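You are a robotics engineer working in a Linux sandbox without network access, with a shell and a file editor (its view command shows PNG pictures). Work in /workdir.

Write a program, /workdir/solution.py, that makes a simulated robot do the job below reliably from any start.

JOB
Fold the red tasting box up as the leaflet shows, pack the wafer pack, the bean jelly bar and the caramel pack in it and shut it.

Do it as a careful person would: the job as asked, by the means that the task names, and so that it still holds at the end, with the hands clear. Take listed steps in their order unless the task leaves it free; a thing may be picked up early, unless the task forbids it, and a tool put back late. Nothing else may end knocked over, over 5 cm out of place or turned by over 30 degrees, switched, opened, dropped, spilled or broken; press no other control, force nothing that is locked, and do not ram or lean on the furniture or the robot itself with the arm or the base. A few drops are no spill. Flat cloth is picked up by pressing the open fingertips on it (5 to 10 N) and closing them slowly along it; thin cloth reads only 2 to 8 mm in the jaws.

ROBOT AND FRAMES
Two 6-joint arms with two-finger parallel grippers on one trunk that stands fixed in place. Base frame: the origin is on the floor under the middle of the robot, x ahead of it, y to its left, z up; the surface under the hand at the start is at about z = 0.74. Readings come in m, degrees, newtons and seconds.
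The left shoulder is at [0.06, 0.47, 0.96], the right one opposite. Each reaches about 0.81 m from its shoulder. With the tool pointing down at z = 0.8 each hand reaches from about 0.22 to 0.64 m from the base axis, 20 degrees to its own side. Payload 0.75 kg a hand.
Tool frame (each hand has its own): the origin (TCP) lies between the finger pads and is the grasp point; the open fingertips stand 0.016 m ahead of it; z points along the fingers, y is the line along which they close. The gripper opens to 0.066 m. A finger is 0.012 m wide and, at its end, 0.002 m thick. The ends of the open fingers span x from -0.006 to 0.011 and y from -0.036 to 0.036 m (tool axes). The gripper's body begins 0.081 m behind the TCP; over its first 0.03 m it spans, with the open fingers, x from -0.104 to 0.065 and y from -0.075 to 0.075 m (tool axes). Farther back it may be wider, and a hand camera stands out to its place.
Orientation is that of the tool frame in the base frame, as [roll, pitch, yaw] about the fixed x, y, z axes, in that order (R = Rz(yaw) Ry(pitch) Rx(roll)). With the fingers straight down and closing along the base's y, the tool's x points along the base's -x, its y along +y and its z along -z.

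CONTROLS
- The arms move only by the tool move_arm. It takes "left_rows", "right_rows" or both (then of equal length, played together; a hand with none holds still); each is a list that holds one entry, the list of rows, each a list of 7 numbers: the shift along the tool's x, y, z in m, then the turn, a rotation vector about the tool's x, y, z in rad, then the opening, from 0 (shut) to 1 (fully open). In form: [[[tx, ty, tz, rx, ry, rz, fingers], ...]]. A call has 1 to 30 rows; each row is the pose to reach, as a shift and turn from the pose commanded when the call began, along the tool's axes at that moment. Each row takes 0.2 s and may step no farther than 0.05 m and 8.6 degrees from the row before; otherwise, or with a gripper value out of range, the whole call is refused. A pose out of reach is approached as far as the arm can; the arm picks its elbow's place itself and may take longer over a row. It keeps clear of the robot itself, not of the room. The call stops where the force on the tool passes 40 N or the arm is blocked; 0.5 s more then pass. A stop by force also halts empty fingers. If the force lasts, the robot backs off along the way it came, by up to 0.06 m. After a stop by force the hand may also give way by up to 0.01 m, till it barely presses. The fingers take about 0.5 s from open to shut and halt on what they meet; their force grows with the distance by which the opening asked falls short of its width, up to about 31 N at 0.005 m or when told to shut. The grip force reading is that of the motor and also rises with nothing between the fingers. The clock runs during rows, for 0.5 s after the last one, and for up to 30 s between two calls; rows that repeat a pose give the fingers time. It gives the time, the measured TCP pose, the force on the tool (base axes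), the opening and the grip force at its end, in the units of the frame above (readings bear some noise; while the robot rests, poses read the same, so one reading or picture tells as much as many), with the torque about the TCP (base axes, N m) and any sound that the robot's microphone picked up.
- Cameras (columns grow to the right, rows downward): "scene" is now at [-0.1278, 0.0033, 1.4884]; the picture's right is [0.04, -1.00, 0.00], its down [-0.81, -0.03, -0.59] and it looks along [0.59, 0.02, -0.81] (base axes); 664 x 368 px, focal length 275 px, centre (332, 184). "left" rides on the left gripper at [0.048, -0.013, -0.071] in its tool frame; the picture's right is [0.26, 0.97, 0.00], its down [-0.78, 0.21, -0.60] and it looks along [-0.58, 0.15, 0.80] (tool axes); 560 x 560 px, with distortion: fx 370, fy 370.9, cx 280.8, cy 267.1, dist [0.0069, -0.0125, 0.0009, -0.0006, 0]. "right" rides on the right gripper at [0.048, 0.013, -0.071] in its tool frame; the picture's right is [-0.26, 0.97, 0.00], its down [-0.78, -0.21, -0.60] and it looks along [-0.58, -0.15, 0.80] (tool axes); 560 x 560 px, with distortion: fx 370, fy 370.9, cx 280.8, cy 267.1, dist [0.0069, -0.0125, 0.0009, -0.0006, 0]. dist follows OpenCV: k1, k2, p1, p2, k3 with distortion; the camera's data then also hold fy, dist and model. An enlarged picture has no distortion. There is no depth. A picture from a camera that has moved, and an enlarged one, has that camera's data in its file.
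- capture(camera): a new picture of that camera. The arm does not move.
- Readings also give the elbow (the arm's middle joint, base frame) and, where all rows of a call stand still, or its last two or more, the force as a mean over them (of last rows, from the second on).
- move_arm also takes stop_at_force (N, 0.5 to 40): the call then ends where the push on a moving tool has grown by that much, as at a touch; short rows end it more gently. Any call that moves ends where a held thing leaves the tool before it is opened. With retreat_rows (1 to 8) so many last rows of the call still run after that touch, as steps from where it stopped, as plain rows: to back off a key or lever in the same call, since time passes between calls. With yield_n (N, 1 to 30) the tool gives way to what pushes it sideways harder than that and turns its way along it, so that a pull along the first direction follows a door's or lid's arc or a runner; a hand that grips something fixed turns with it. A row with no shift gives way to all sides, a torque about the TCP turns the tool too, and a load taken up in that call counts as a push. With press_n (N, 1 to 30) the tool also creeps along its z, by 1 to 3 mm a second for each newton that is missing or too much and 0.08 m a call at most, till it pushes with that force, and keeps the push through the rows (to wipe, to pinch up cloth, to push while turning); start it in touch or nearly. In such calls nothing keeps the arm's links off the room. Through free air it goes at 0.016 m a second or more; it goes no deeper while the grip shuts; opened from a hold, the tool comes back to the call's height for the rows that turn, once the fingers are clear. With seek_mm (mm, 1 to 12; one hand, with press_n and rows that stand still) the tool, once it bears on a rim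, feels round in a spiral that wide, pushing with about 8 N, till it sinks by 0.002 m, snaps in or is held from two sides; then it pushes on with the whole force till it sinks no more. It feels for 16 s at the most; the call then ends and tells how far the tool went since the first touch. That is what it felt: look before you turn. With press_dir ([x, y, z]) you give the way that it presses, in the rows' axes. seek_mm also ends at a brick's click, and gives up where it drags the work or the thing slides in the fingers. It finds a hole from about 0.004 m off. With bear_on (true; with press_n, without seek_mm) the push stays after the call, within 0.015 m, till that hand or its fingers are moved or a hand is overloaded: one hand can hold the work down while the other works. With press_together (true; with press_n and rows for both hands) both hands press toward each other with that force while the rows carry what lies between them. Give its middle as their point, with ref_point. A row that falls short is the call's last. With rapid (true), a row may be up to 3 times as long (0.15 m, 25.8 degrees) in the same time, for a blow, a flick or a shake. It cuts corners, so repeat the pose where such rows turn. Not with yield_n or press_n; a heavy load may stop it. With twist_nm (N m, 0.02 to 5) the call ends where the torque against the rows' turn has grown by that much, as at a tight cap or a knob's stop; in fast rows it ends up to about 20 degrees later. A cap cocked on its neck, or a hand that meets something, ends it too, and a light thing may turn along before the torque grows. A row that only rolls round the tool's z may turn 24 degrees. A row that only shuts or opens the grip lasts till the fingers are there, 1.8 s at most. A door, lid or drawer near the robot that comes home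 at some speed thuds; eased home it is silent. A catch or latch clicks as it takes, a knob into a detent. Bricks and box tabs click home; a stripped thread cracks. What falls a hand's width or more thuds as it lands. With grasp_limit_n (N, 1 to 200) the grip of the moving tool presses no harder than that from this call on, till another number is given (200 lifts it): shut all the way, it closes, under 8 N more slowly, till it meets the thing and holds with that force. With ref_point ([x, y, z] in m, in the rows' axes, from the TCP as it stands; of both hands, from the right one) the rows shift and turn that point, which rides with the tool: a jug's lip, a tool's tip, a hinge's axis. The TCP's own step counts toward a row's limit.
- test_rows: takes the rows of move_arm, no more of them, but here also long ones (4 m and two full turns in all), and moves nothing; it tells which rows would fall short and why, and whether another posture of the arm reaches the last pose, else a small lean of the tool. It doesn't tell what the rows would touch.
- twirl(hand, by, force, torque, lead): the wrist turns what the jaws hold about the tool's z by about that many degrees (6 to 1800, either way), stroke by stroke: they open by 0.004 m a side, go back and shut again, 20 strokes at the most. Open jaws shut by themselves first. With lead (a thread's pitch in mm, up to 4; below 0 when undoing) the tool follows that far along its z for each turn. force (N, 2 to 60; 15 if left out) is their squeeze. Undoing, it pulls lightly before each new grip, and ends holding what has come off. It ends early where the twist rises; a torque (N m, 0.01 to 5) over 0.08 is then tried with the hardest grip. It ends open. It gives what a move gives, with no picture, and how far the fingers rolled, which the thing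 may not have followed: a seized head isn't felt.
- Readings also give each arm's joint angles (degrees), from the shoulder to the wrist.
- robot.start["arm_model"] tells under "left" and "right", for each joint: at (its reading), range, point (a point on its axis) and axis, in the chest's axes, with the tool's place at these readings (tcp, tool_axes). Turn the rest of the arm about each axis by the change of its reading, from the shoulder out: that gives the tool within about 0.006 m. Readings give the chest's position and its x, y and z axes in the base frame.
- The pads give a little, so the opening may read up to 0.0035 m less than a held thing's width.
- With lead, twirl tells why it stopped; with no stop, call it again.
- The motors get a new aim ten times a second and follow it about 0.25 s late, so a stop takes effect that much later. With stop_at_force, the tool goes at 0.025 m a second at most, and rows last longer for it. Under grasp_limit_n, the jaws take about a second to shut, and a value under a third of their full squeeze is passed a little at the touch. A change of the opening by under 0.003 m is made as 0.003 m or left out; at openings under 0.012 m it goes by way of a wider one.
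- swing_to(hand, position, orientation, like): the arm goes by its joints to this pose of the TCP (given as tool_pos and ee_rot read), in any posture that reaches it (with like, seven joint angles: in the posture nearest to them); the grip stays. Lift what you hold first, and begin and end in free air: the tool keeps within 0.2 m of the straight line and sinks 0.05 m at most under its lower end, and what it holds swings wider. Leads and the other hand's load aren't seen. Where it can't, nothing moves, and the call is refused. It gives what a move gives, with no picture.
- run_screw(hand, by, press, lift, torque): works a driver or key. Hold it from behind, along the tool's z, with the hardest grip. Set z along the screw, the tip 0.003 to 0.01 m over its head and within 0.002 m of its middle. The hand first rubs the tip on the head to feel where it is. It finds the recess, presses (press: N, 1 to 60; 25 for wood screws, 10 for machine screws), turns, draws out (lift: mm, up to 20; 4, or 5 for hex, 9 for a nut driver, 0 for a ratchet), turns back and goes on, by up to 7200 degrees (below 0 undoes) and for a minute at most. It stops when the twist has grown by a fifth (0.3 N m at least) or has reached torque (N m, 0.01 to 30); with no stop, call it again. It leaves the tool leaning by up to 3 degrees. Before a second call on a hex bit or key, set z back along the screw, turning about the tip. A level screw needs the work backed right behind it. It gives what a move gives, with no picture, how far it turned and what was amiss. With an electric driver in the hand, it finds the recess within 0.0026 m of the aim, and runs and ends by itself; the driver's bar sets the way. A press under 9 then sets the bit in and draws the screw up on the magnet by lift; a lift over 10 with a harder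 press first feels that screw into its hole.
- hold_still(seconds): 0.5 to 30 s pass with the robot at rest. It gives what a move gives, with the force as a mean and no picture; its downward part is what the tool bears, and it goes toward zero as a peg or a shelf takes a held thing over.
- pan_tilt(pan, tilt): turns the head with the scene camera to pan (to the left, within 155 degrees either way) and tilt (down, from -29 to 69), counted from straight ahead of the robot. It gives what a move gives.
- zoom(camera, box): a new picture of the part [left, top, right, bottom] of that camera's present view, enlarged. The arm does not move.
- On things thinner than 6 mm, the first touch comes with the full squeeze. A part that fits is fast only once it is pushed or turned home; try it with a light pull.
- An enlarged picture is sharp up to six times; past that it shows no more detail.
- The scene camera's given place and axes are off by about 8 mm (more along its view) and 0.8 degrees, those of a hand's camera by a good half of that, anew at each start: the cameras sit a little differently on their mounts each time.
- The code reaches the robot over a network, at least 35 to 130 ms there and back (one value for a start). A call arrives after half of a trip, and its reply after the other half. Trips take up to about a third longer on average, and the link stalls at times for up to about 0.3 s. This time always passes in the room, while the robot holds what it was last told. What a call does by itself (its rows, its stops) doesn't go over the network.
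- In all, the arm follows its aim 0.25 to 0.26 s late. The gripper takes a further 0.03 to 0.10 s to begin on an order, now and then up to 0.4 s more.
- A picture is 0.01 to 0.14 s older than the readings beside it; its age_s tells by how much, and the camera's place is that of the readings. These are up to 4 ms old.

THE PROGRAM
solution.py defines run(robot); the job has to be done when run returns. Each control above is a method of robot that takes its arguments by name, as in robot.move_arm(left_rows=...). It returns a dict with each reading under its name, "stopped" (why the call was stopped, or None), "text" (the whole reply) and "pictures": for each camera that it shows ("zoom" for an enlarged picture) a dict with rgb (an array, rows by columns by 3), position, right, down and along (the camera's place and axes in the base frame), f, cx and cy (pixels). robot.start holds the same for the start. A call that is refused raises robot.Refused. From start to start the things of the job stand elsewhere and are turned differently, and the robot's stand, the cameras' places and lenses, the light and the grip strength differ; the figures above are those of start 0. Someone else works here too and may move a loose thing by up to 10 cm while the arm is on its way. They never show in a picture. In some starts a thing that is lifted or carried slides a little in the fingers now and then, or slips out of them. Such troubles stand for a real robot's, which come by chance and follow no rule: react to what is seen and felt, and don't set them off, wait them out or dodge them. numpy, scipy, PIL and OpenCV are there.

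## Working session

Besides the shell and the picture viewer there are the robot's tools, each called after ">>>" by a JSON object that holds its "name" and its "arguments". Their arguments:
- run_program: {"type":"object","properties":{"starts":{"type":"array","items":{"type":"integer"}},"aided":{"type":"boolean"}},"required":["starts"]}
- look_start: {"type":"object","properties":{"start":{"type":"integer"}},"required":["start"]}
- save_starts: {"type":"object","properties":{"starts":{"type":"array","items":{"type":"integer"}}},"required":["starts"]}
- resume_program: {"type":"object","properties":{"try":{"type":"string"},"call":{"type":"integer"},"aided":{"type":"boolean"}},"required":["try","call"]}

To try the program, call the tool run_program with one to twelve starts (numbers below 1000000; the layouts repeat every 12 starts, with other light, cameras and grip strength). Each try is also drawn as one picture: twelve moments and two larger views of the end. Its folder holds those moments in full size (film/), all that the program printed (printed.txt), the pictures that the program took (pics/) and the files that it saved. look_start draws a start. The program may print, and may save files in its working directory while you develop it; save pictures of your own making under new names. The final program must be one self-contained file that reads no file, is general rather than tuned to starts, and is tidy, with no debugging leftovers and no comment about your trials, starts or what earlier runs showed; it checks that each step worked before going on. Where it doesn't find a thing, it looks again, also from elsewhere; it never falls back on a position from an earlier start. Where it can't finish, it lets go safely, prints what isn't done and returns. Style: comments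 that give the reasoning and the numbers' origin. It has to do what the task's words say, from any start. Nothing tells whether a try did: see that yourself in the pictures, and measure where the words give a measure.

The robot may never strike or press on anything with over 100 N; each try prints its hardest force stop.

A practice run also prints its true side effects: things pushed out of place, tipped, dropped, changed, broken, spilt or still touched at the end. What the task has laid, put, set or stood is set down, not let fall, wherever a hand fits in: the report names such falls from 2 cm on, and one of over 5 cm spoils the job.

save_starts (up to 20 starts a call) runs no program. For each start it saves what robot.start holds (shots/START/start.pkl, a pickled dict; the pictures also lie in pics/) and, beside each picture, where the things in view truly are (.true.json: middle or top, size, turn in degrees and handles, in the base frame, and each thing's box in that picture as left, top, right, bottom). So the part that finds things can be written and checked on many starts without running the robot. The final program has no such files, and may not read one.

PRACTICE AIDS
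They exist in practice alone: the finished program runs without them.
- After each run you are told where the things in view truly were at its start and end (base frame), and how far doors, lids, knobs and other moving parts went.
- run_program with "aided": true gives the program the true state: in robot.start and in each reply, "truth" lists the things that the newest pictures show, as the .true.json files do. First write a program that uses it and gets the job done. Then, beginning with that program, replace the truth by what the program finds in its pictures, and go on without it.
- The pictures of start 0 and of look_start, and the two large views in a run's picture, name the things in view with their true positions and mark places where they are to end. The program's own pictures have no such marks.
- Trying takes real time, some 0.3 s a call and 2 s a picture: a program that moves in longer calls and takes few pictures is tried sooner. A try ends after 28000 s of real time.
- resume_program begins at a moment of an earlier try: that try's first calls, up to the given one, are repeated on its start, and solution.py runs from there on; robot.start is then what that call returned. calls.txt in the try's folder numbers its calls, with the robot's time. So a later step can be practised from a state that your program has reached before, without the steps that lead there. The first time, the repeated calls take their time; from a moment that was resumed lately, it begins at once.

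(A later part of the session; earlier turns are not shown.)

```bash
cd /workdir && cat src/60_pack* src/70_run* dev/spy.py
```

```text
# ---------------------------------------------------------------- packing

# The packs lie side by side with their lengths along v. Each is lowered where the fingers
# have room and then slid over; the jelly bar so pushes the wafer pack on toward the wall.
# name: u where it is lowered and u where it is let go, in mm
SLOTS = {"wafer pack": (-35, -43), "bean jelly bar": (20, -9), "caramel pack": (43, 43)}
GRIP_DEPTH = 0.009      # the wedge-shaped fingers take up less room the less deep they reach
GRIP_FORCE = 4.5         # soft food keeps a dent from 7 N on


def pack_grip(pack, camera, lean, gap):
    """The hand across the pack's middle. It leans along the pack, toward its camera's side."""
    z = toward(-Z, -camera, lean)
    return Pose.with_tip(pack.foot + (pack.size[2] - GRIP_DEPTH) * Z, tool(z, np.cross(z, camera)), gap)


def reach_for(rig, pack):
    """The nearer hand, the end of the pack that faces its shoulder, and the least lean that reaches."""
    hand = "left" if pack.foot[1] > 0.1 else "right"
    camera = pack.along * np.sign(pack.along @ (SHOULDER[hand] - pack.foot))
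    for lean in range(0, 46, 5):
        pose = pack_grip(pack, camera, lean, FULL_GAP)
        if np.linalg.norm(pose.p - WRIST_TO_TCP * pose.R[:, 2] - SHOULDER[hand]) < 0.588:
            break
    return hand, camera, lean


def is_packed(bench, name):
    """Whether the pack's wrapper shows inside the walls, and clear of where the wings come down."""
    view, box = bench.eye.box_view, bench.box
    length, width, height = PACKS[name][0]
    mask = ndimage.binary_opening(pack_colour(view, name), iterations=1)
    points = view.on_plane(np.argwhere(mask)[:, ::-1], TABLE + (2 * HALF_CARD + height) * MM)
    u, v, _ = ((points - box.p) @ box.R / MM).T
    near = (np.abs(u) < 110) & (np.abs(v) < 100)
    pixel = np.linalg.norm(view.p - box.p) / view.f[0] / MM
    if np.count_nonzero(near) * pixel ** 2 < 0.15 * length * width:
        return False
    return np.percentile(np.abs(u[near]), 99) < 88 and np.percentile(np.abs(v[near]), 99) < 80


def put_in(bench, name):
    """Pick a pack up and set it down in its slot."""
    rig, eye, box = bench.rig, bench.eye, bench.box
    pack = eye.find_pack(name)
    if pack is None:
        raise Hitch(f"the {name} is not in sight")
    seen = eye.pack_view
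    hand, camera, lean = reach_for(rig, pack)
    grip = pack_grip(pack, camera, lean, FULL_GAP)
    rig.swing(hand, rig.overhead(hand, grip, 0.87))
    rig.move_hand(hand, grip.moved(0.06 * Z), grip.moved(0.02 * Z))
    if eye.has_moved(seen, lambda view: pack_colour(view, name)):
        raise Hitch(f"the {name} has been moved")
    rig.settle(hand)
    bench.grip(hand, grip, GRIP_FORCE)
    width = rig.width(hand)
    if abs(width - pack.size[1]) > 0.008:
        raise Hitch(f"the {name} is not square in the fingers")
    V = box.R[:, 1]
    lowered, slid = (pack_grip(replace(pack, foot=box.at(u, 3, HALF_CARD)), V if hand == "left" else -V, lean, 0)
                     for u in SLOTS[name])
    lifted = grip.opened(0).moved(0.03 * Z)
    rig.move_hand(hand, lifted, step=0.01)
    # The pack stays low over the table; the left hand takes it round the far side of the raised lid.
    way = [(150, 330, 115), (150, 60, 115)] if hand == "left" else [(0, -170, 85)]
    rig.move_hand(hand, rig.overhead(hand, lifted, box.at(*way[0])[2]),
                  *(replace(lowered, p=box.at(*point)) for point in way), lowered.moved(0.07 * Z))
    rig.settle(hand)
    rig.move_hand(hand, lowered.moved(0.07 * Z), lowered.moved(0.004 * Z), slid.moved(0.004 * Z),
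                  slid.pushing(-1.5 * Z), step=0.01)
    free = slid.opened(pack.size[1] + 0.006)
    rig.move_hand(hand, free, free.moved(0.02 * Z), free.moved(0.08 * Z), step=0.015)


# ---------------------------------------------------------------- the job

def bring(bench, place, slack):
    """Have the box near a place, from which all the steps' reaches are reckoned."""
    for _ in range(4):
        if bench.box.distance_to(Box(*place)) < slack:
            return
        bench.attempt(shift, place)
    if bench.box.distance_to(Box(*place)) > 2 * slack:
        raise GiveUp("the box cannot be brought into reach")


def achieve(bench, aim, done, step, *arguments, place=WORK_PLACE, slack=0.016, tries=5):
    """Repeat a step until the scene camera shows that it has taken."""
    for _ in range(tries):
        if done(bench.box):
            return
        bring(bench, place, slack)
        bench.attempt(step, *arguments)
    if not done(bench.box):
        raise GiveUp(aim + " has not worked")


def fold_sides(bench):
    for side, place in (("near side", NEAR_SIDE_PLACE), ("far side", FAR_SIDE_PLACE)):
        achieve(bench, f"folding the {side}", lambda box: box[side] > 80, fold_side, side, place=place, tries=12)


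def fold_ears(bench):
    for ear in ("near back ear", "far back ear", "near front ear", "far front ear"):
        achieve(bench, f"folding the {ear}", lambda box: box[ear] > 72, fold_ear, ear)


def fold_front(bench):
    achieve(bench, "raising the front wall", lambda box: box["front"] > 30, raise_front, tries=8)
    achieve(bench, "locking the front wall", lambda box: box["front"] > 80 and bench.rig.clicks >= 2, roll_front)


def fold_lid(bench):
    achieve(bench, "folding the wings and the flap",
            lambda box: min(box[name] for name in (*WINGS, "flap")) >= 50, fold_lid_parts)
    for wing in WINGS:
        achieve(bench, f"setting the {wing} upright", lambda box: box[wing] > 85, overbend_wing, wing)
    achieve(bench, "raising the back wall", lambda box: box["back"] > 25, raise_back)


def pack_sweets(bench):
    for name in SLOTS:
        achieve(bench, f"packing the {name}", lambda box: is_packed(bench, name), put_in, name, slack=0.03)


def shut_lid(bench):
    achieve(bench, "shutting the lid", lambda box: box["back"] + box["lid"] > 174, shut, slack=0.03)


STAGES = {"sides": fold_sides, "ears": fold_ears, "front wall": fold_front, "lid and back wall": fold_lid,
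          "packing": pack_sweets, "shutting": shut_lid}


def set_up(rig):
    for hand in HANDS:
        rig.park(hand)
    eye = Eye(rig)
    for _ in range(3):
        try:
            bench = Bench(rig, eye, calibrate(rig, eye))
            bench.look()
            return bench
        except Hitch as hitch:
            print(f"{hitch}; looking again")
    raise GiveUp("the hands cannot be calibrated on the blank")


def run(robot):
    rig, to_do = Rig(robot), dict(STAGES)
    try:
        bench = set_up(rig)
        for name, stage in STAGES.items():
            stage(bench)
            del to_do[name]
        print("The box is folded, packed and shut.")
    except (GiveUp, Hitch) as reason:
        print(f"Stopped: {reason}. Not done: {', '.join(to_do)}.")
# ---- development logging (not part of the final program)
import pickle,sys,time
class SPY: off=None; n=0; truth={}; box=None; lines=[]; marks={}; notes=[]; moved=[]; log=[]
def _absorb(r):
    T=r.get('truth')
    if not T: return
    old=SPY.box; SPY.box=true_box(T,SPY.box)
    for t in T:
        if t['name'] in PACKS or t['name']=='red tasting box': SPY.truth[t['name']]=t
def _packs():
    return ' '.join(f"{n[:2]}{t['centre'][0]*1000:.0f},{t['centre'][1]*1000:.0f},{t['centre'][2]*1000-740:.0f},{t['yaw']:.0f}"+(f"t{t['tilt']}" if t.get('tilt',0)>3 else '') for n,t in SPY.truth.items() if n in PACKS)
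def note(*a):
    s=' '.join(map(str,a)); SPY.lines.append('## '+s); print(s)
_call=Rig.call
def _spied(rig,control,**k):
    f=sys._getframe(1); names=[]
    while f and f.f_code.co_name not in('attempt','run'):
        if f.f_code.co_name not in('move','move_hand','call','_spied'): names.append(f.f_code.co_name)
        f=f.f_back
    try: r=_call(rig,control,**k)
    finally: SPY.n+=1
    old,oldp=SPY.box,_packs(); _absorb(r); s=f"{SPY.n} {'<'.join(names[:2])}"
    for h in HANDS:
        if h+'_rows' in k or k.get('hand')==h:
            a=rig.arms[h]; p,R=true_pose(h,rig.joints(h),a.errors); e=np.round((p-a.goal.p)*1000).astype(int)
            s+=f" {h[0].upper()} e{e[0]},{e[1]},{e[2]} w{rig.width(h)*1000:.1f} g{rig.grip_force(h):.1f} F{np.linalg.norm(rig.reply[h+'_contact_force']):.0f}"
    if SPY.box:
        if old: s+=' | '+brief(SPY.box,old,0.7)
        if _packs()!=oldp: s+=' | '+_packs()
    for key in('stopped','heard'):
        if r.get(key): s+=f' {key}: {r[key]}'
    for key in r:
        if 'reach' in key: s+=f' {key}: {r[key]}'
    SPY.lines.append(s); SPY.log.append((SPY.n,control,{h:a.goal.__dict__ for h,a in rig.arms.items()},{a:b for a,b in r.items() if a not in('pictures','text')}))
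    return r
Rig.call=_spied
_look=Bench.look
def _looked(b):
    old=b.box; t=time.process_time(); _look(b); t=time.process_time()-t; s=f'{SPY.n} {getattr(b,"last","")}>{brief(b.box,old,4)}'
    if SPY.box:
        e=b.box.place-SPY.box.place
        if SPY.off is None: SPY.off=e; s+=f' off {e[0]*1000:+.1f},{e[1]*1000:+.1f},{e[2]:+.1f}'
        e=e-SPY.off; bad=[f'{SHORT[n]}{b.box[n]-SPY.box[n]:+.0f}' for n in CREASES if abs(b.box[n]-SPY.box[n])>3.5]
        if np.hypot(*e[:2])>0.002 or abs(e[2])>0.7: bad.append(f'{e[0]*1000:+.1f},{e[1]*1000:+.1f},{e[2]:+.1f}')
        if bad: s+=' ERR '+' '.join(bad)
    note(s); SPY.lines.append(f'cpu {t:.0f}')
    SPY.marks[SPY.n]=dict(place=b.box.place.tolist(),angles={k:float(v) for k,v in b.box.angles.items()},errors={h:a.errors.tolist() for h,a in b.rig.arms.items()},eye=b.eye.error.tolist(),clicks=b.rig.clicks)
Bench.look=_looked
_attempt=Bench.attempt
def _attempted(b,step,*a):
    b.last=step.__name__[:10]; SPY.lines.append(f'== {step.__name__} {a}'); _attempt(b,step,*a)
Bench.attempt=_attempted
RESUME=None; ONLY=None
_set_up=set_up
def set_up(rig):
    _absorb(rig.robot.start)
    if not RESUME: return _set_up(rig)
    SPY.n=RESUME['n']; rig.clicks=RESUME['clicks']
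    for h in HANDS: rig.arms[h].errors=np.array(RESUME['errors'][h])
    rig.restart()
    for h in HANDS: rig.swing(h,Pose(PARKING[h]+0.005*Z,tool(-Z,Y),0))
    eye=Eye.__new__(Eye); eye.rig,eye.pattern,eye.error=rig,Pattern(),np.array(RESUME['eye']); eye.whole=View(rig.call('capture',camera='scene')['pictures']['scene'])
    b=Bench(rig,eye,Box(*RESUME['place'],RESUME['angles'])); b.look(); return b
_run=run
def run(robot):
    if ONLY:
        for i,k in enumerate(list(STAGES)):
            if not ONLY[0]<=i<=ONLY[1]: del STAGES[k]
    try: _run(robot)
    finally:
        open('log.txt','w').write('\n'.join(SPY.lines)); pickle.dump(SPY.marks,open('marks.pkl','wb')); pickle.dump(SPY.log,open('log.pkl','wb'))
```

```bash
cd /workdir && cat src/30_sight*
```

```text
# ---------------------------------------------------------------- seeing the box

class View:
    """A picture and its camera. The lenses' distortion is under half a pixel and is left out."""

    def __init__(self, picture):
        self.rgb = picture["rgb"].astype(np.float32)
        self.p = np.array(picture["position"], float)
        self.R = Rotation.from_matrix(np.transpose([picture[k] for k in ("right", "down", "along")])).as_matrix()
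        self.f = np.array([picture["f"], picture.get("fy", picture["f"])])
        self.centre = np.array([picture["cx"], picture["cy"]]) - 0.5

    def corrected(self, error):
        """The view with its camera shifted by error[:3] and turned by error[3:] (base axes)."""
        other = copy.copy(self)
        other.p, other.R = self.p + error[:3], rotation(error[3:]) @ self.R
        return other

    def project(self, points):
        local = (points - self.p) @ self.R
        return self.centre + self.f * local[..., :2] / local[..., 2:]

    def on_plane(self, pixels, height):
        """Where the rays of these pixels meet a level plane."""
        rays = np.insert((pixels - self.centre) / self.f, 2, 1, axis=-1) @ self.R.T
        return self.p + rays * (height - self.p[2]) / np.minimum(rays[..., 2:], -0.05)

    def redness(self):
        """1 on the card's faces, 0 on its cut edges and the table, 0.5 at their border."""
        chroma = (self.rgb[..., 0] - self.rgb[..., 1]) / (self.rgb.sum(axis=2) + 20)
        red = chroma[chroma > 0.15]
        if red.size < 500:
            return np.zeros_like(chroma)
        # Half card and half bright table give 0.45 of the card's chroma.
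        return np.interp(chroma / np.median(red), (0.05, 0.45, 0.9), (0, 0.5, 1)).astype(np.float32)


def largest_blob(mask):
    joined = cv2.morphologyEx(mask.astype(np.uint8), cv2.MORPH_CLOSE, np.ones((7, 7), np.uint8))
    count, labels, stats, _ = cv2.connectedComponentsWithStats(joined)
    if count < 2:
        return np.zeros(mask.shape, bool)
    return labels == 1 + np.argmax(stats[1:, cv2.CC_STAT_AREA])


def centroid(image):
    return np.array(ndimage.center_of_mass(image))[::-1]


def jacobian(residuals, deltas):
    """Central differences with steps of about a pixel, which the default ones would not see."""
    return lambda x: np.column_stack([(residuals(x + d) - residuals(x - d)) / (2 * d.sum())
                                      for d in np.diag(deltas)])


class Pattern:
    """The cutting pattern as maps (4 cells to the mm) and as short pieces of cut edge."""
    CELLS, CORNER = 4, np.array([-250, -330])

    def __init__(self):
        self.outlines = [np.array(panel[3], float) for panel in PANELS.values()]
        self.panel = np.zeros((800 * self.CELLS, 500 * self.CELLS), np.uint8)
        slots = [np.array(SLOT, float), np.array(mirrored(SLOT), float)]
        for number, outline in [*enumerate(self.outlines, 1), *((0, slot) for slot in slots)]:
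            cv2.fillPoly(self.panel, [np.round(16 * self.cell(outline)).astype(np.int32)], number, shift=4)
        card = (self.panel > 0).astype(np.uint8)
        self.distance = (cv2.distanceTransform(1 - card, cv2.DIST_L2, 5)
                         - cv2.distanceTransform(card, cv2.DIST_L2, 5)) / self.CELLS
        pieces = [(0, np.insert(slot, 2, HALF_CARD, axis=1), Z) for slot in slots]
        for number, outline in enumerate(self.outlines):
            for a, b in zip(outline, np.roll(outline, -1, axis=0)):
                outward = unit([b[1] - a[1], a[0] - b[0], 0])
                ends = np.linspace(a, b, 2 + int(np.linalg.norm(b - a) / 8))
                for c, d in zip(ends, ends[1:]):
                    if self.panel_at((c + d) / 2 + outward[:2]) == 0:
                        # The red of the faces bleeds over half of the edge's thickness.
                        corners = [(*c, -0.7), (*d, -0.7), (*d, 0.7), (*c, 0.7)]
                        pieces.append((number, corners, outward))
        self.owner, self.pieces, self.outward = (np.array(column) for column in zip(*pieces))

    def cell(self, points):
        return (points - self.CORNER) * self.CELLS - 0.5

    def panel_at(self, points):
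        cell = np.clip(np.round(self.cell(points)), 0, np.array(self.panel.shape[::-1]) - 1).astype(int)
        return self.panel[cell[..., 1], cell[..., 0]]

    def distance_at(self, points):
        """Millimetres from the blank's outline, below 0 inside it."""
        return ndimage.map_coordinates(self.distance, self.cell(points).T[::-1], order=1, mode="nearest")

    def draw(self, box, view):
        """The redness that this box would show: all faces, less the cut edges in sight."""
        R, p = (np.array(column) for column in zip(*box.frames().values()))
        height, width = view.rgb.shape[:2]
        canvas = np.zeros((2 * height, 2 * width), np.uint8)

        def fine(points):
            return np.round(16 * (2 * view.project(points) + 0.5)).astype(np.int32)

        for i, outline in enumerate(self.outlines):
            for face in (-HALF_CARD, HALF_CARD):
                corners = p[i] + np.insert(outline, 2, face, axis=1) @ R[i].T * MM
                cv2.fillPoly(canvas, [fine(corners)], 255, shift=4)
        pieces = p[self.owner, None] + np.einsum("nij,nkj->nki", R[self.owner], self.pieces) * MM
        middles = pieces.mean(axis=1)
        facing = np.einsum("nij,nj,ni->n", R[self.owner], self.outward, view.p - middles) > 0
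        # A piece is hidden where its ray to the camera passes through another panel.
        start = np.einsum("kij,nki->nkj", R, middles[facing, None] - p) / MM
        end = np.einsum("kij,ki->kj", R, view.p - p) / MM
        share = start[..., 2:] / (start[..., 2:] - end[:, 2:])
        crossed = self.panel_at((start + share * (end - start))[..., :2]) == np.arange(1, len(R) + 1)
        crossed &= (share[..., 0] > 0) & (share[..., 0] < 1) & (self.owner[facing, None] != np.arange(len(R)))
        cv2.fillPoly(canvas, list(fine(pieces[facing][~crossed.any(axis=1)])), 0, shift=4)
        return cv2.resize(canvas, (width, height), interpolation=cv2.INTER_AREA).astype(np.float32) / 255


class BoxFit:
    """Finds the box's place and crease angles that best explain one scene picture."""

    def __init__(self, pattern, view):
        self.pattern, self.view = pattern, view
        redness = view.redness()
        # The leaflet's drawings are red too, but they are small and apart from the box.
        self.blob = largest_blob(redness > 0.5)
        self.seen = redness * ndimage.binary_dilation(self.blob, iterations=3)
        # A pack says nothing about the card that it hides.
        packs = np.any([pack_colour(view, name) for name in PACKS], axis=0).astype(np.uint8)
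        packs = cv2.morphologyEx(cv2.morphologyEx(packs, cv2.MORPH_OPEN, np.ones((3, 3), np.uint8)),
                                 cv2.MORPH_CLOSE, np.ones((21, 21), np.uint8))
        self.weight = 1 - cv2.dilate(packs, np.ones((5, 5), np.uint8)).astype(np.float32)
        # Nor does the robot's own trunk, which hides the table up to 0.22 m ahead.
        self.weight *= view.on_plane(np.indices(packs.shape).T.swapaxes(0, 1)[..., ::-1], TABLE)[..., 0] > 0.226

    def difference(self, box, blur=1.0):
        return cv2.GaussianBlur((self.pattern.draw(box, self.view) - self.seen) * self.weight, (0, 0), blur)

    def cost(self, box, blur=1.0):
        return cv2.norm(self.difference(box, blur), cv2.NORM_L2SQR)

    def mismatch(self, box):
        """The share of the box's picture that is not explained, thin lines apart."""
        return np.count_nonzero(np.abs(self.difference(box, 2.0)) > 0.5) / max(1, np.count_nonzero(self.blob))

    def relocate(self, box, turns):
        """Try these turns of the box, each with its centroid laid on the one seen."""
        tried = []
        for turn in turns:
            place = box.place + [0, 0, turn]
            for _ in range(2):
                drawn = self.pattern.draw(Box(*place, box.angles), self.view)
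                seen, now = self.view.on_plane(np.array([centroid(self.seen), centroid(drawn + 1e-9)]), TABLE)
                place[:2] += (seen - now)[:2]
            tried.append(Box(*place, box.angles))
        return min(tried, key=lambda b: self.cost(b, 4.0))

    def scan(self, box, creases):
        """Try each of these creases over its whole range, the others staying as they are.

        A panel can show nearly the same outline at two angles, so the best three
        valleys are each searched to the bottom, and the one expected gets a head start.
        """
        for name in creases:
            def cost(angle, blur=1.0):
                return self.cost(box.folded({name: angle}), blur) + 0.3 * abs(angle - box[name])
            angles = np.arange(-32 if "ear" in name[-3:] else -4, 125, 4)
            costs = np.array([cost(angle, 2.0) for angle in angles])
            valleys = [i for i in np.argsort(costs) if costs[i] <= costs[max(0, i - 1):i + 2].min()][:3]
            close = [box[name]] + [angles[i] + k for i in valleys for k in range(-3, 4)]
            box = box.folded({name: float(min(close, key=cost))})
        return box

    def refine(self, box, blur, creases):
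        """Gauss-Newton steps; a weak spring keeps hidden creases at their present angle."""
        start = np.array([*box.place, *(box[name] for name in creases)])
        deltas = blur * np.array([MM, MM, 0.4] + [2.0] * len(creases))
        spring = np.array([0, 0, 0] + [0.1] * len(creases)) * deltas ** 2

        def made(x):
            return Box(*x[:3], {**box.angles, **dict(zip(creases, x[3:]))})

        def image(x):
            return self.difference(made(x), blur).ravel()

        def total(x):
            return self.cost(made(x), blur) + spring @ ((x - start) / deltas) ** 2

        x = start
        for _ in range(4):
            J = np.array([(image(x + d) - image(x - d)) / 2 for d in np.diag(deltas)])
            step = -np.linalg.solve(J @ J.T + np.diag(spring + 1e-3), J @ image(x) + spring * (x - start) / deltas)
            x = min((x + k * step * deltas for k in (0, 0.5, 1, 2)), key=total)
            if np.abs(step).max() < 0.15:
                break
        return made(x)

    def fit(self, guess, creases):
        """The box near this guess. The creases named may have any angle; others stay flat or locked."""
        free = [name for name in CREASES if name in creases or guess[name] not in (0, LOCKED_TRAY.get(name))]

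        def polished(box):
            return self.refine(self.refine(box, 2.0, free), 1.0, free)

        nearest = polished(self.refine(guess, 4.0, creases))
        if not creases:
            return nearest
        tried = [nearest]
        for box in (guess, nearest):
            box = self.refine(self.scan(box, creases), 2.5, creases)
            tried.append(polished(self.scan(box, creases)))
        return min(tried, key=self.cost)


def camera_error(pattern, view, blank, spread, expected=(0,) * 6):
    """The camera's error that lays the flat blank's outline on the one seen.

    `spread` is how far its place and direction may be from those expected. Returns the
    error, its information matrix and the outline's median misfit in pixels.
    """
    red = (cv2.GaussianBlur(view.redness(), (0, 0), 0.8) > 0.5).astype(np.uint8)
    # The black fingers hide part of the card, and their edges are not its outline.
    dark = ((view.rgb.max(axis=2) < 75) & (red == 0)).astype(np.uint8)
    usable = cv2.dilate(cv2.morphologyEx(dark, cv2.MORPH_OPEN, np.ones((9, 9), np.uint8)),
                        np.ones((15, 15), np.uint8)) == 0
    # Small red patches are the leaflet's drawings.
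    _, labels, stats, _ = cv2.connectedComponentsWithStats(red)
    areas = stats[:, cv2.CC_STAT_AREA]
    small = (areas < 0.25 * areas[1:].max(initial=0))[labels] & (red > 0)
    usable = np.pad((usable & ~ndimage.binary_dilation(small, iterations=2))[4:-4, 4:-4], 4)
    contours = [c[:, 0] for c in cv2.findContours(red, cv2.RETR_LIST, cv2.CHAIN_APPROX_NONE)[0] if len(c) > 60]
    outline = np.vstack(contours + [np.zeros((0, 2), int)])
    outline = outline[usable[outline[:, 1], outline[:, 0]]]
    if len(outline) < 200:
        return np.zeros(6), np.zeros((6, 6)), np.inf
    grid = 8 * np.argwhere(usable[::8, ::8])[:, ::-1]
    inside = 2.0 * red[grid[:, 1], grid[:, 0]] - 1
    spread = np.repeat(spread, 3)

    def misfit(error, pixels):
        moved = view.corrected(error)
        points = moved.on_plane(pixels, TABLE + 2 * HALF_CARD * MM)
        scale = moved.f[0] * MM / ((points - moved.p) @ moved.R[:, 2])
        return pattern.distance_at(((points - blank.p) @ blank.R)[:, :2] / MM) * scale

    def by_area(error):
        return np.r_[np.maximum(misfit(error, grid) * inside, 0), 4 * (error - expected) / spread]

    def by_outline(error):
        return np.r_[misfit(error, outline), 0.5 * (error - expected) / spread]

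    # The areas pull in from afar; the outline then gives the precision.
    error, deltas = np.array(expected, float), [2e-4] * 3 + [5e-4] * 3
    for residuals, scale in ((by_area, 15), (by_outline, 5), (by_outline, 1.5)):
        error = least_squares(residuals, error, jacobian(residuals, deltas), loss="cauchy",
                              f_scale=scale, x_scale=spread, max_nfev=30).x
    rest = np.abs(by_outline(error))
    J = jacobian(by_outline, deltas)(error)[rest < 2]
    # Neighbouring outline pixels err alike: about twenty of them count as one.
    return error, J.T @ J / 20, np.median(rest)


# ---------------------------------------------------------------- seeing the packs

# name: length, width and height in mm; the wrapper's range of hue and its least saturation
PACKS = {
    "wafer pack": ((125, 46, 21), (38, 62, 0.48)),
    "bean jelly bar": ((110, 34, 20), (80, 155, 0.30)),
    "caramel pack": ((85, 44, 19), (195, 240, 0.30)),
}


def pack_colour(view, name):
    hue, saturation, value = cv2.split(cv2.cvtColor(view.rgb, cv2.COLOR_RGB2HSV))
    low, high, least = PACKS[name][1]
    return (hue > low) & (hue < high) & (saturation > least) & (value > 30)


@dataclass
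class Pack:
    """A pack: the middle of its underside, the turn of its length, and its size as it lies."""
    foot: np.ndarray
    yaw: float
    size: np.ndarray
    misfit: float = 0.0

    @property
    def along(self):
        return toward(X, Y, self.yaw)

    def corners(self):
        unit_box = np.array([(x, y, z) for x in (-0.5, 0.5) for y in (-0.5, 0.5) for z in (0, 1)])
        return self.foot + (unit_box * self.size) @ turned(Z, self.yaw).T


def fit_pack(view, pixels, size, height):
    """The block of this size, lying at this height, whose picture has these pixels' hull."""
    directions = np.array([toward(X, Y, a)[:2] for a in range(0, 360, 10)]).T
    reach = (pixels @ directions).max(axis=0)
    points = view.on_plane(pixels, height + size[2] / 2)[:, :2]
    along = np.linalg.eigh(np.cov(points.T))[1][:, 1]
    per_pixel = np.linalg.norm(view.p - [*points[0], height]) / view.f[0] / MM

    def made(x):
        return Pack(np.array([x[0] * MM, x[1] * MM, height]), x[2], size)

    def residuals(x):
        # x[3] is how much of the border the colour test takes away.
        drawn = (view.project(made(x).corners()) @ directions).max(axis=0)
        return np.r_[(drawn - reach) * per_pixel - x[3], 3 * (x[3] - 0.5 * per_pixel)]

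    start = [*points.mean(axis=0) / MM, np.degrees(np.arctan2(along[1], along[0])), 0]
    result = least_squares(residuals, start, loss="soft_l1", f_scale=0.7)
    return replace(made(result.x), misfit=np.abs(result.fun).mean())


def packs_in(view, name, height):
    """Each patch of this pack's colour, fitted as the pack lying flat or on its side."""
    length, width, thickness = np.array(PACKS[name][0]) * MM
    pixel = np.linalg.norm(view.p - view.on_plane(np.array(view.rgb.shape[1::-1]) / 2, height)) / view.f[0]
    # Thin lines of the same hue go; the patches that the print leaves are joined.
    mask = pack_colour(view, name).astype(np.uint8)
    mask = cv2.morphologyEx(mask, cv2.MORPH_OPEN, np.ones((2 + int(0.0015 / pixel),) * 2, np.uint8)) & mask
    joined = cv2.dilate(mask, np.ones((1 + int(0.008 / pixel),) * 2, np.uint8))
    count, labels = cv2.connectedComponents(joined)
    found = []
    for label in range(1, count):
        pixels = np.argwhere((labels == label) & (mask > 0))[:, ::-1].astype(float)
        if 0.12 < len(pixels) * pixel ** 2 / (length * width) < 2.5:
            found += [fit_pack(view, pixels, np.array(size), height)
                      for size in ((length, width, thickness), (length, thickness, width))]
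    return found


class Eye:
    """The scene camera, turned once toward the work and then left alone."""

    def __init__(self, rig):
        self.rig, self.pattern, self.error = rig, Pattern(), np.zeros(6)
        self.box_view = self.pack_view = None
        line = np.array([0.42, 0.08, TABLE]) - rig.robot.start["pictures"]["scene"]["position"]
        rig.call("pan_tilt", pan=float(np.degrees(np.arctan2(line[1], line[0]))),
                 tilt=float(np.degrees(np.arctan2(-line[2], np.hypot(*line[:2])))))
        self.whole = View(rig.call("capture", camera="scene")["pictures"]["scene"])

    def zoom(self, point, half_width):
        whole = self.whole.corrected(self.error)
        size = np.array(whole.rgb.shape[1::-1])
        half = size * min(0.5, half_width * whole.f[0] / ((point - whole.p) @ whole.R[:, 2]) / size[0])
        middle = np.clip(whole.project(point), half, size - half)
        return self.window([*(middle - half).tolist(), *(middle + half).tolist()])

    def window(self, corners):
        view = View(self.rig.call("zoom", camera="scene", box=corners)["pictures"]["zoom"])
        view.corners = corners
        return view.corrected(self.error)

    def overview(self):
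        """All of the table that the hands can reach."""
        return self.zoom(np.array([0.46, 0.08, TABLE]), 0.62)

    def find_blank(self):
        fit = BoxFit(self.pattern, self.overview())
        if np.count_nonzero(fit.blob) < 2000:
            raise Hitch("the blank is not in sight")
        blank = Box(*fit.view.on_plane(centroid(fit.seen), TABLE)[:2], 0)
        blank = fit.refine(fit.relocate(blank, range(-180, 180, 10)), 3.0, [])
        fit = BoxFit(self.pattern, self.zoom(blank.at(0, 70), 0.36))
        blank = fit.refine(blank, 2.0, [])
        if fit.mismatch(blank) > 0.05:
            raise Hitch("the red thing in sight is not the flat blank")
        return blank

    def calibrate(self, blank):
        """Correct the camera so that it sees the flat blank where it is known to be."""
        view = self.zoom(blank.at(0, 70), 0.34)
        error, _, misfit = camera_error(self.pattern, view, blank, (0.010, np.radians(0.8)))
        if misfit > 1.3:
            raise Hitch("the scene camera's picture does not match the blank")
        self.error = np.r_[self.error[:3] + error[:3], rotation_vector(rotation(error[3:]) @ rotation(self.error[3:]))]

    def measure(self, guesses, creases):
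        """The box as it is now. It is near one of the guesses, but for these creases."""
        for _ in range(3):
            aimed = guesses[0]
            self.box_view = self.zoom(aimed.at(0, 70, 20), 0.34)
            fit = BoxFit(self.pattern, self.box_view)
            if np.count_nonzero(fit.blob) < 2000:
                fit = BoxFit(self.pattern, self.overview())
                if np.count_nonzero(fit.blob) < 500:
                    raise GiveUp("the box is no longer in sight")
            box = min((fit.fit(guess, creases) for guess in guesses), key=fit.cost)
            if fit.mismatch(box) > 0.01:
                moved = [fit.fit(fit.relocate(guess, range(-60, 61, 6)), creases) for guess in guesses]
                box = min(box, *moved, key=fit.cost)
            if fit.mismatch(box) > 0.01:
                box = min(box, fit.fit(box, CREASES), key=fit.cost)
            if box.distance_to(aimed) < 0.05:
                break
            guesses = [box]
        return box

    def has_moved(self, before, colour):
        """Whether a thing's colour now shows where it did not. The hands can only hide some."""
        then, now = colour(before), colour(self.window(before.corners))
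        new = now & ~ndimage.binary_dilation(ndimage.binary_closing(then, iterations=4) | then, iterations=4)
        return np.count_nonzero(ndimage.binary_opening(new, iterations=1)) > 120

    def find_pack(self, name, height=TABLE):
        """The pack on the part of the table that is in reach, or None."""
        def in_reach(pack):
            return (pack.foot[0] > 0.2 and pack.foot[1] > -0.45
                    and min(np.linalg.norm((pack.foot - s)[:2]) for s in SHOULDER.values()) < 0.85)
        rough = [pack for pack in packs_in(self.overview(), name, height) if in_reach(pack)]
        for guess in sorted(rough, key=lambda pack: pack.misfit)[:3]:
            pack = self.find_pack_near(name, guess.foot)
            if pack:
                return pack
        return None

    def find_pack_near(self, name, foot):
        self.pack_view = self.zoom(foot, 0.2)
        near = [pack for pack in packs_in(self.pack_view, name, foot[2])
                if pack.misfit < 3.5 and np.linalg.norm(pack.foot - foot) < 0.08]
        return min(near, key=lambda pack: pack.misfit, default=None)
```

```bash
cd /workdir && cat src/40_calib* && ./mk2
```

```text
# ---------------------------------------------------------------- calibrating the arms

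ROOM_PIVOT = np.array([0.42, 0.08, 0.0])    # the middle of the work; the room is turned about it


class Sighting:
    """A hand camera's picture of the flat blank, with the pose that the arm read."""

    def __init__(self, hand, read, view, blank):
        self.hand, self.read, self.view, self.blank = hand, read, view, blank
        self.q = inverse(hand, *read)

    def match(self, pattern, spread, expected=(0,) * 6):
        self.error, information, misfit = camera_error(pattern, self.view, self.blank, spread, expected)
        self.good = misfit < 1.3
        # The model of the arm leaves about 0.6 mm and 0.15 degrees unexplained.
        floor = np.diag(np.repeat([0.0006, np.radians(0.15)], 3) ** 2)
        self.weight = np.zeros((6, 6))
        if self.good:
            self.weight = np.linalg.cholesky(np.linalg.inv(np.linalg.inv(information) + floor)).T

    def predicted(self, errors, room):
        """The camera's error that these errors of the arm and of the room would cause."""
        p, R = true_pose(self.hand, self.q, errors)
        lens = p + R @ (self.read[1].T @ (self.view.p - self.read[0]) + errors[12:15])
        back = rotation(-Z * room[2])
        lens = ROOM_PIVOT + back @ (lens - ROOM_PIVOT - [room[0], room[1], 0])
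        return np.r_[lens - self.view.p, rotation_vector(back @ R @ rotation(errors[15:]) @ self.read[1].T)]


def sighting_postures(hand, blank, count=15):
    """Varied postures over the work in which the hand's camera faces the blank."""
    side = 1 if hand == "left" else -1
    chance, postures = np.random.default_rng(1), []
    for _ in range(40000):
        q = np.radians(chance.uniform([20, -10, 40, -70, 25, -165], [75, 55, 120, 70, 100, 165]))
        q[0] *= -side
        p, R, points, _ = forward(hand, q)
        # High over the packs, and short of the leaflet that stands behind the work.
        if not (0.85 < p[2] < 0.96 and R[2, 2] < -0.75 and 0.27 < p[0] and max(p[0], points[3, 0]) < 0.48):
            continue
        # The camera's place, and the middle of what it sees past the fingers.
        lens, sight = p + R @ [0.048, -0.013 * side, -0.071], R @ unit([-0.36, 0.1 * side, 0.93])
        u, v, _ = blank.R.T @ (lens + sight * (TABLE - lens[2]) / min(sight[2], -0.1) - blank.p)
        if sight[2] < -0.7 and abs(u) < 0.09 and -0.13 < v < 0.25:
            postures.append(q)
            if len(postures) == count:
                break
    return sorted(postures, key=lambda q: q[5])


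def take_sightings(rig, hand, blank):
    sightings = []
    for q in sighting_postures(hand, blank):
        try:
            rig.swing(hand, Pose(*forward(hand, q)[:2], FULL_GAP))
        except Hitch:
            continue
        rig.wait(0.5)
        view = View(rig.call("capture", camera=hand)["pictures"][hand])
        sightings.append(Sighting(hand, rig.read(hand), view, blank))
    rig.park(hand)
    return sightings


def fit_arms(sightings):
    """Each arm's errors, and the shift and turn that the scene camera's room needs.

    An arm has six joint offsets, and a shift and a turn each of its base and of its
    camera's mount. Their spreads are those of the errors that this robot is said to have.
    """
    degree = np.radians(1)
    arm = np.repeat([3 * degree, 3 * degree, 0.003, 0.5 * degree, 0.004, 0.5 * degree], 3)
    spread = np.r_[arm, arm, 0.015, 0.015, 1.5 * degree]

    def parts(x):
        x = x * spread
        return {"left": x[:18], "right": x[18:36]}, x[36:]

    def residuals(x):
        errors, room = parts(x)
        return np.concatenate([s.weight @ (s.predicted(errors[s.hand], room) - s.error)
                               for s in sightings if s.good] + [x])

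    return parts(least_squares(residuals, np.zeros(len(spread)), loss="soft_l1", f_scale=1.5).x)


def calibrate(rig, eye):
    """Calibrate both arms and the scene camera on the flat blank, and return the blank."""
    blank = eye.find_blank()
    eye.calibrate(blank)
    sightings = []
    for hand in HANDS:
        for _ in range(3):
            taken = take_sightings(rig, hand, blank)
            # They are worth nothing if someone has moved the blank in the meantime.
            now = Box(*eye.measure([blank], []).place)
            if now.distance_to(blank) < 0.003:
                sightings += taken
                break
            blank = now
    # The first fit tells where to look in the pictures that were too far off to match.
    for sighting in sightings:
        sighting.match(eye.pattern, (0.02, np.radians(4)))
    errors, room = fit_arms(sightings)
    for sighting in sightings:
        sighting.match(eye.pattern, (0.005, np.radians(1)), sighting.predicted(errors[sighting.hand], room))
    errors, room = fit_arms(sightings)
    for hand in HANDS:
        misfits = [np.linalg.norm((s.predicted(errors[hand], room) - s.error)[:3])
                   for s in sightings if s.good and s.hand == hand]
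        if len(misfits) < 7 or np.median(misfits) > 0.004:
            raise Hitch(f"the {hand} hand's pictures do not match the blank")
    for hand, arm in rig.arms.items():
        arm.errors = errors[hand]
    middle = ROOM_PIVOT + rotation(Z * room[2]) @ (blank.p - ROOM_PIVOT) + [room[0], room[1], 0]
    blank = Box(*middle[:2], blank.place[2] + np.degrees(room[2]))
    eye.calibrate(blank)
    return blank


1812 lines
```

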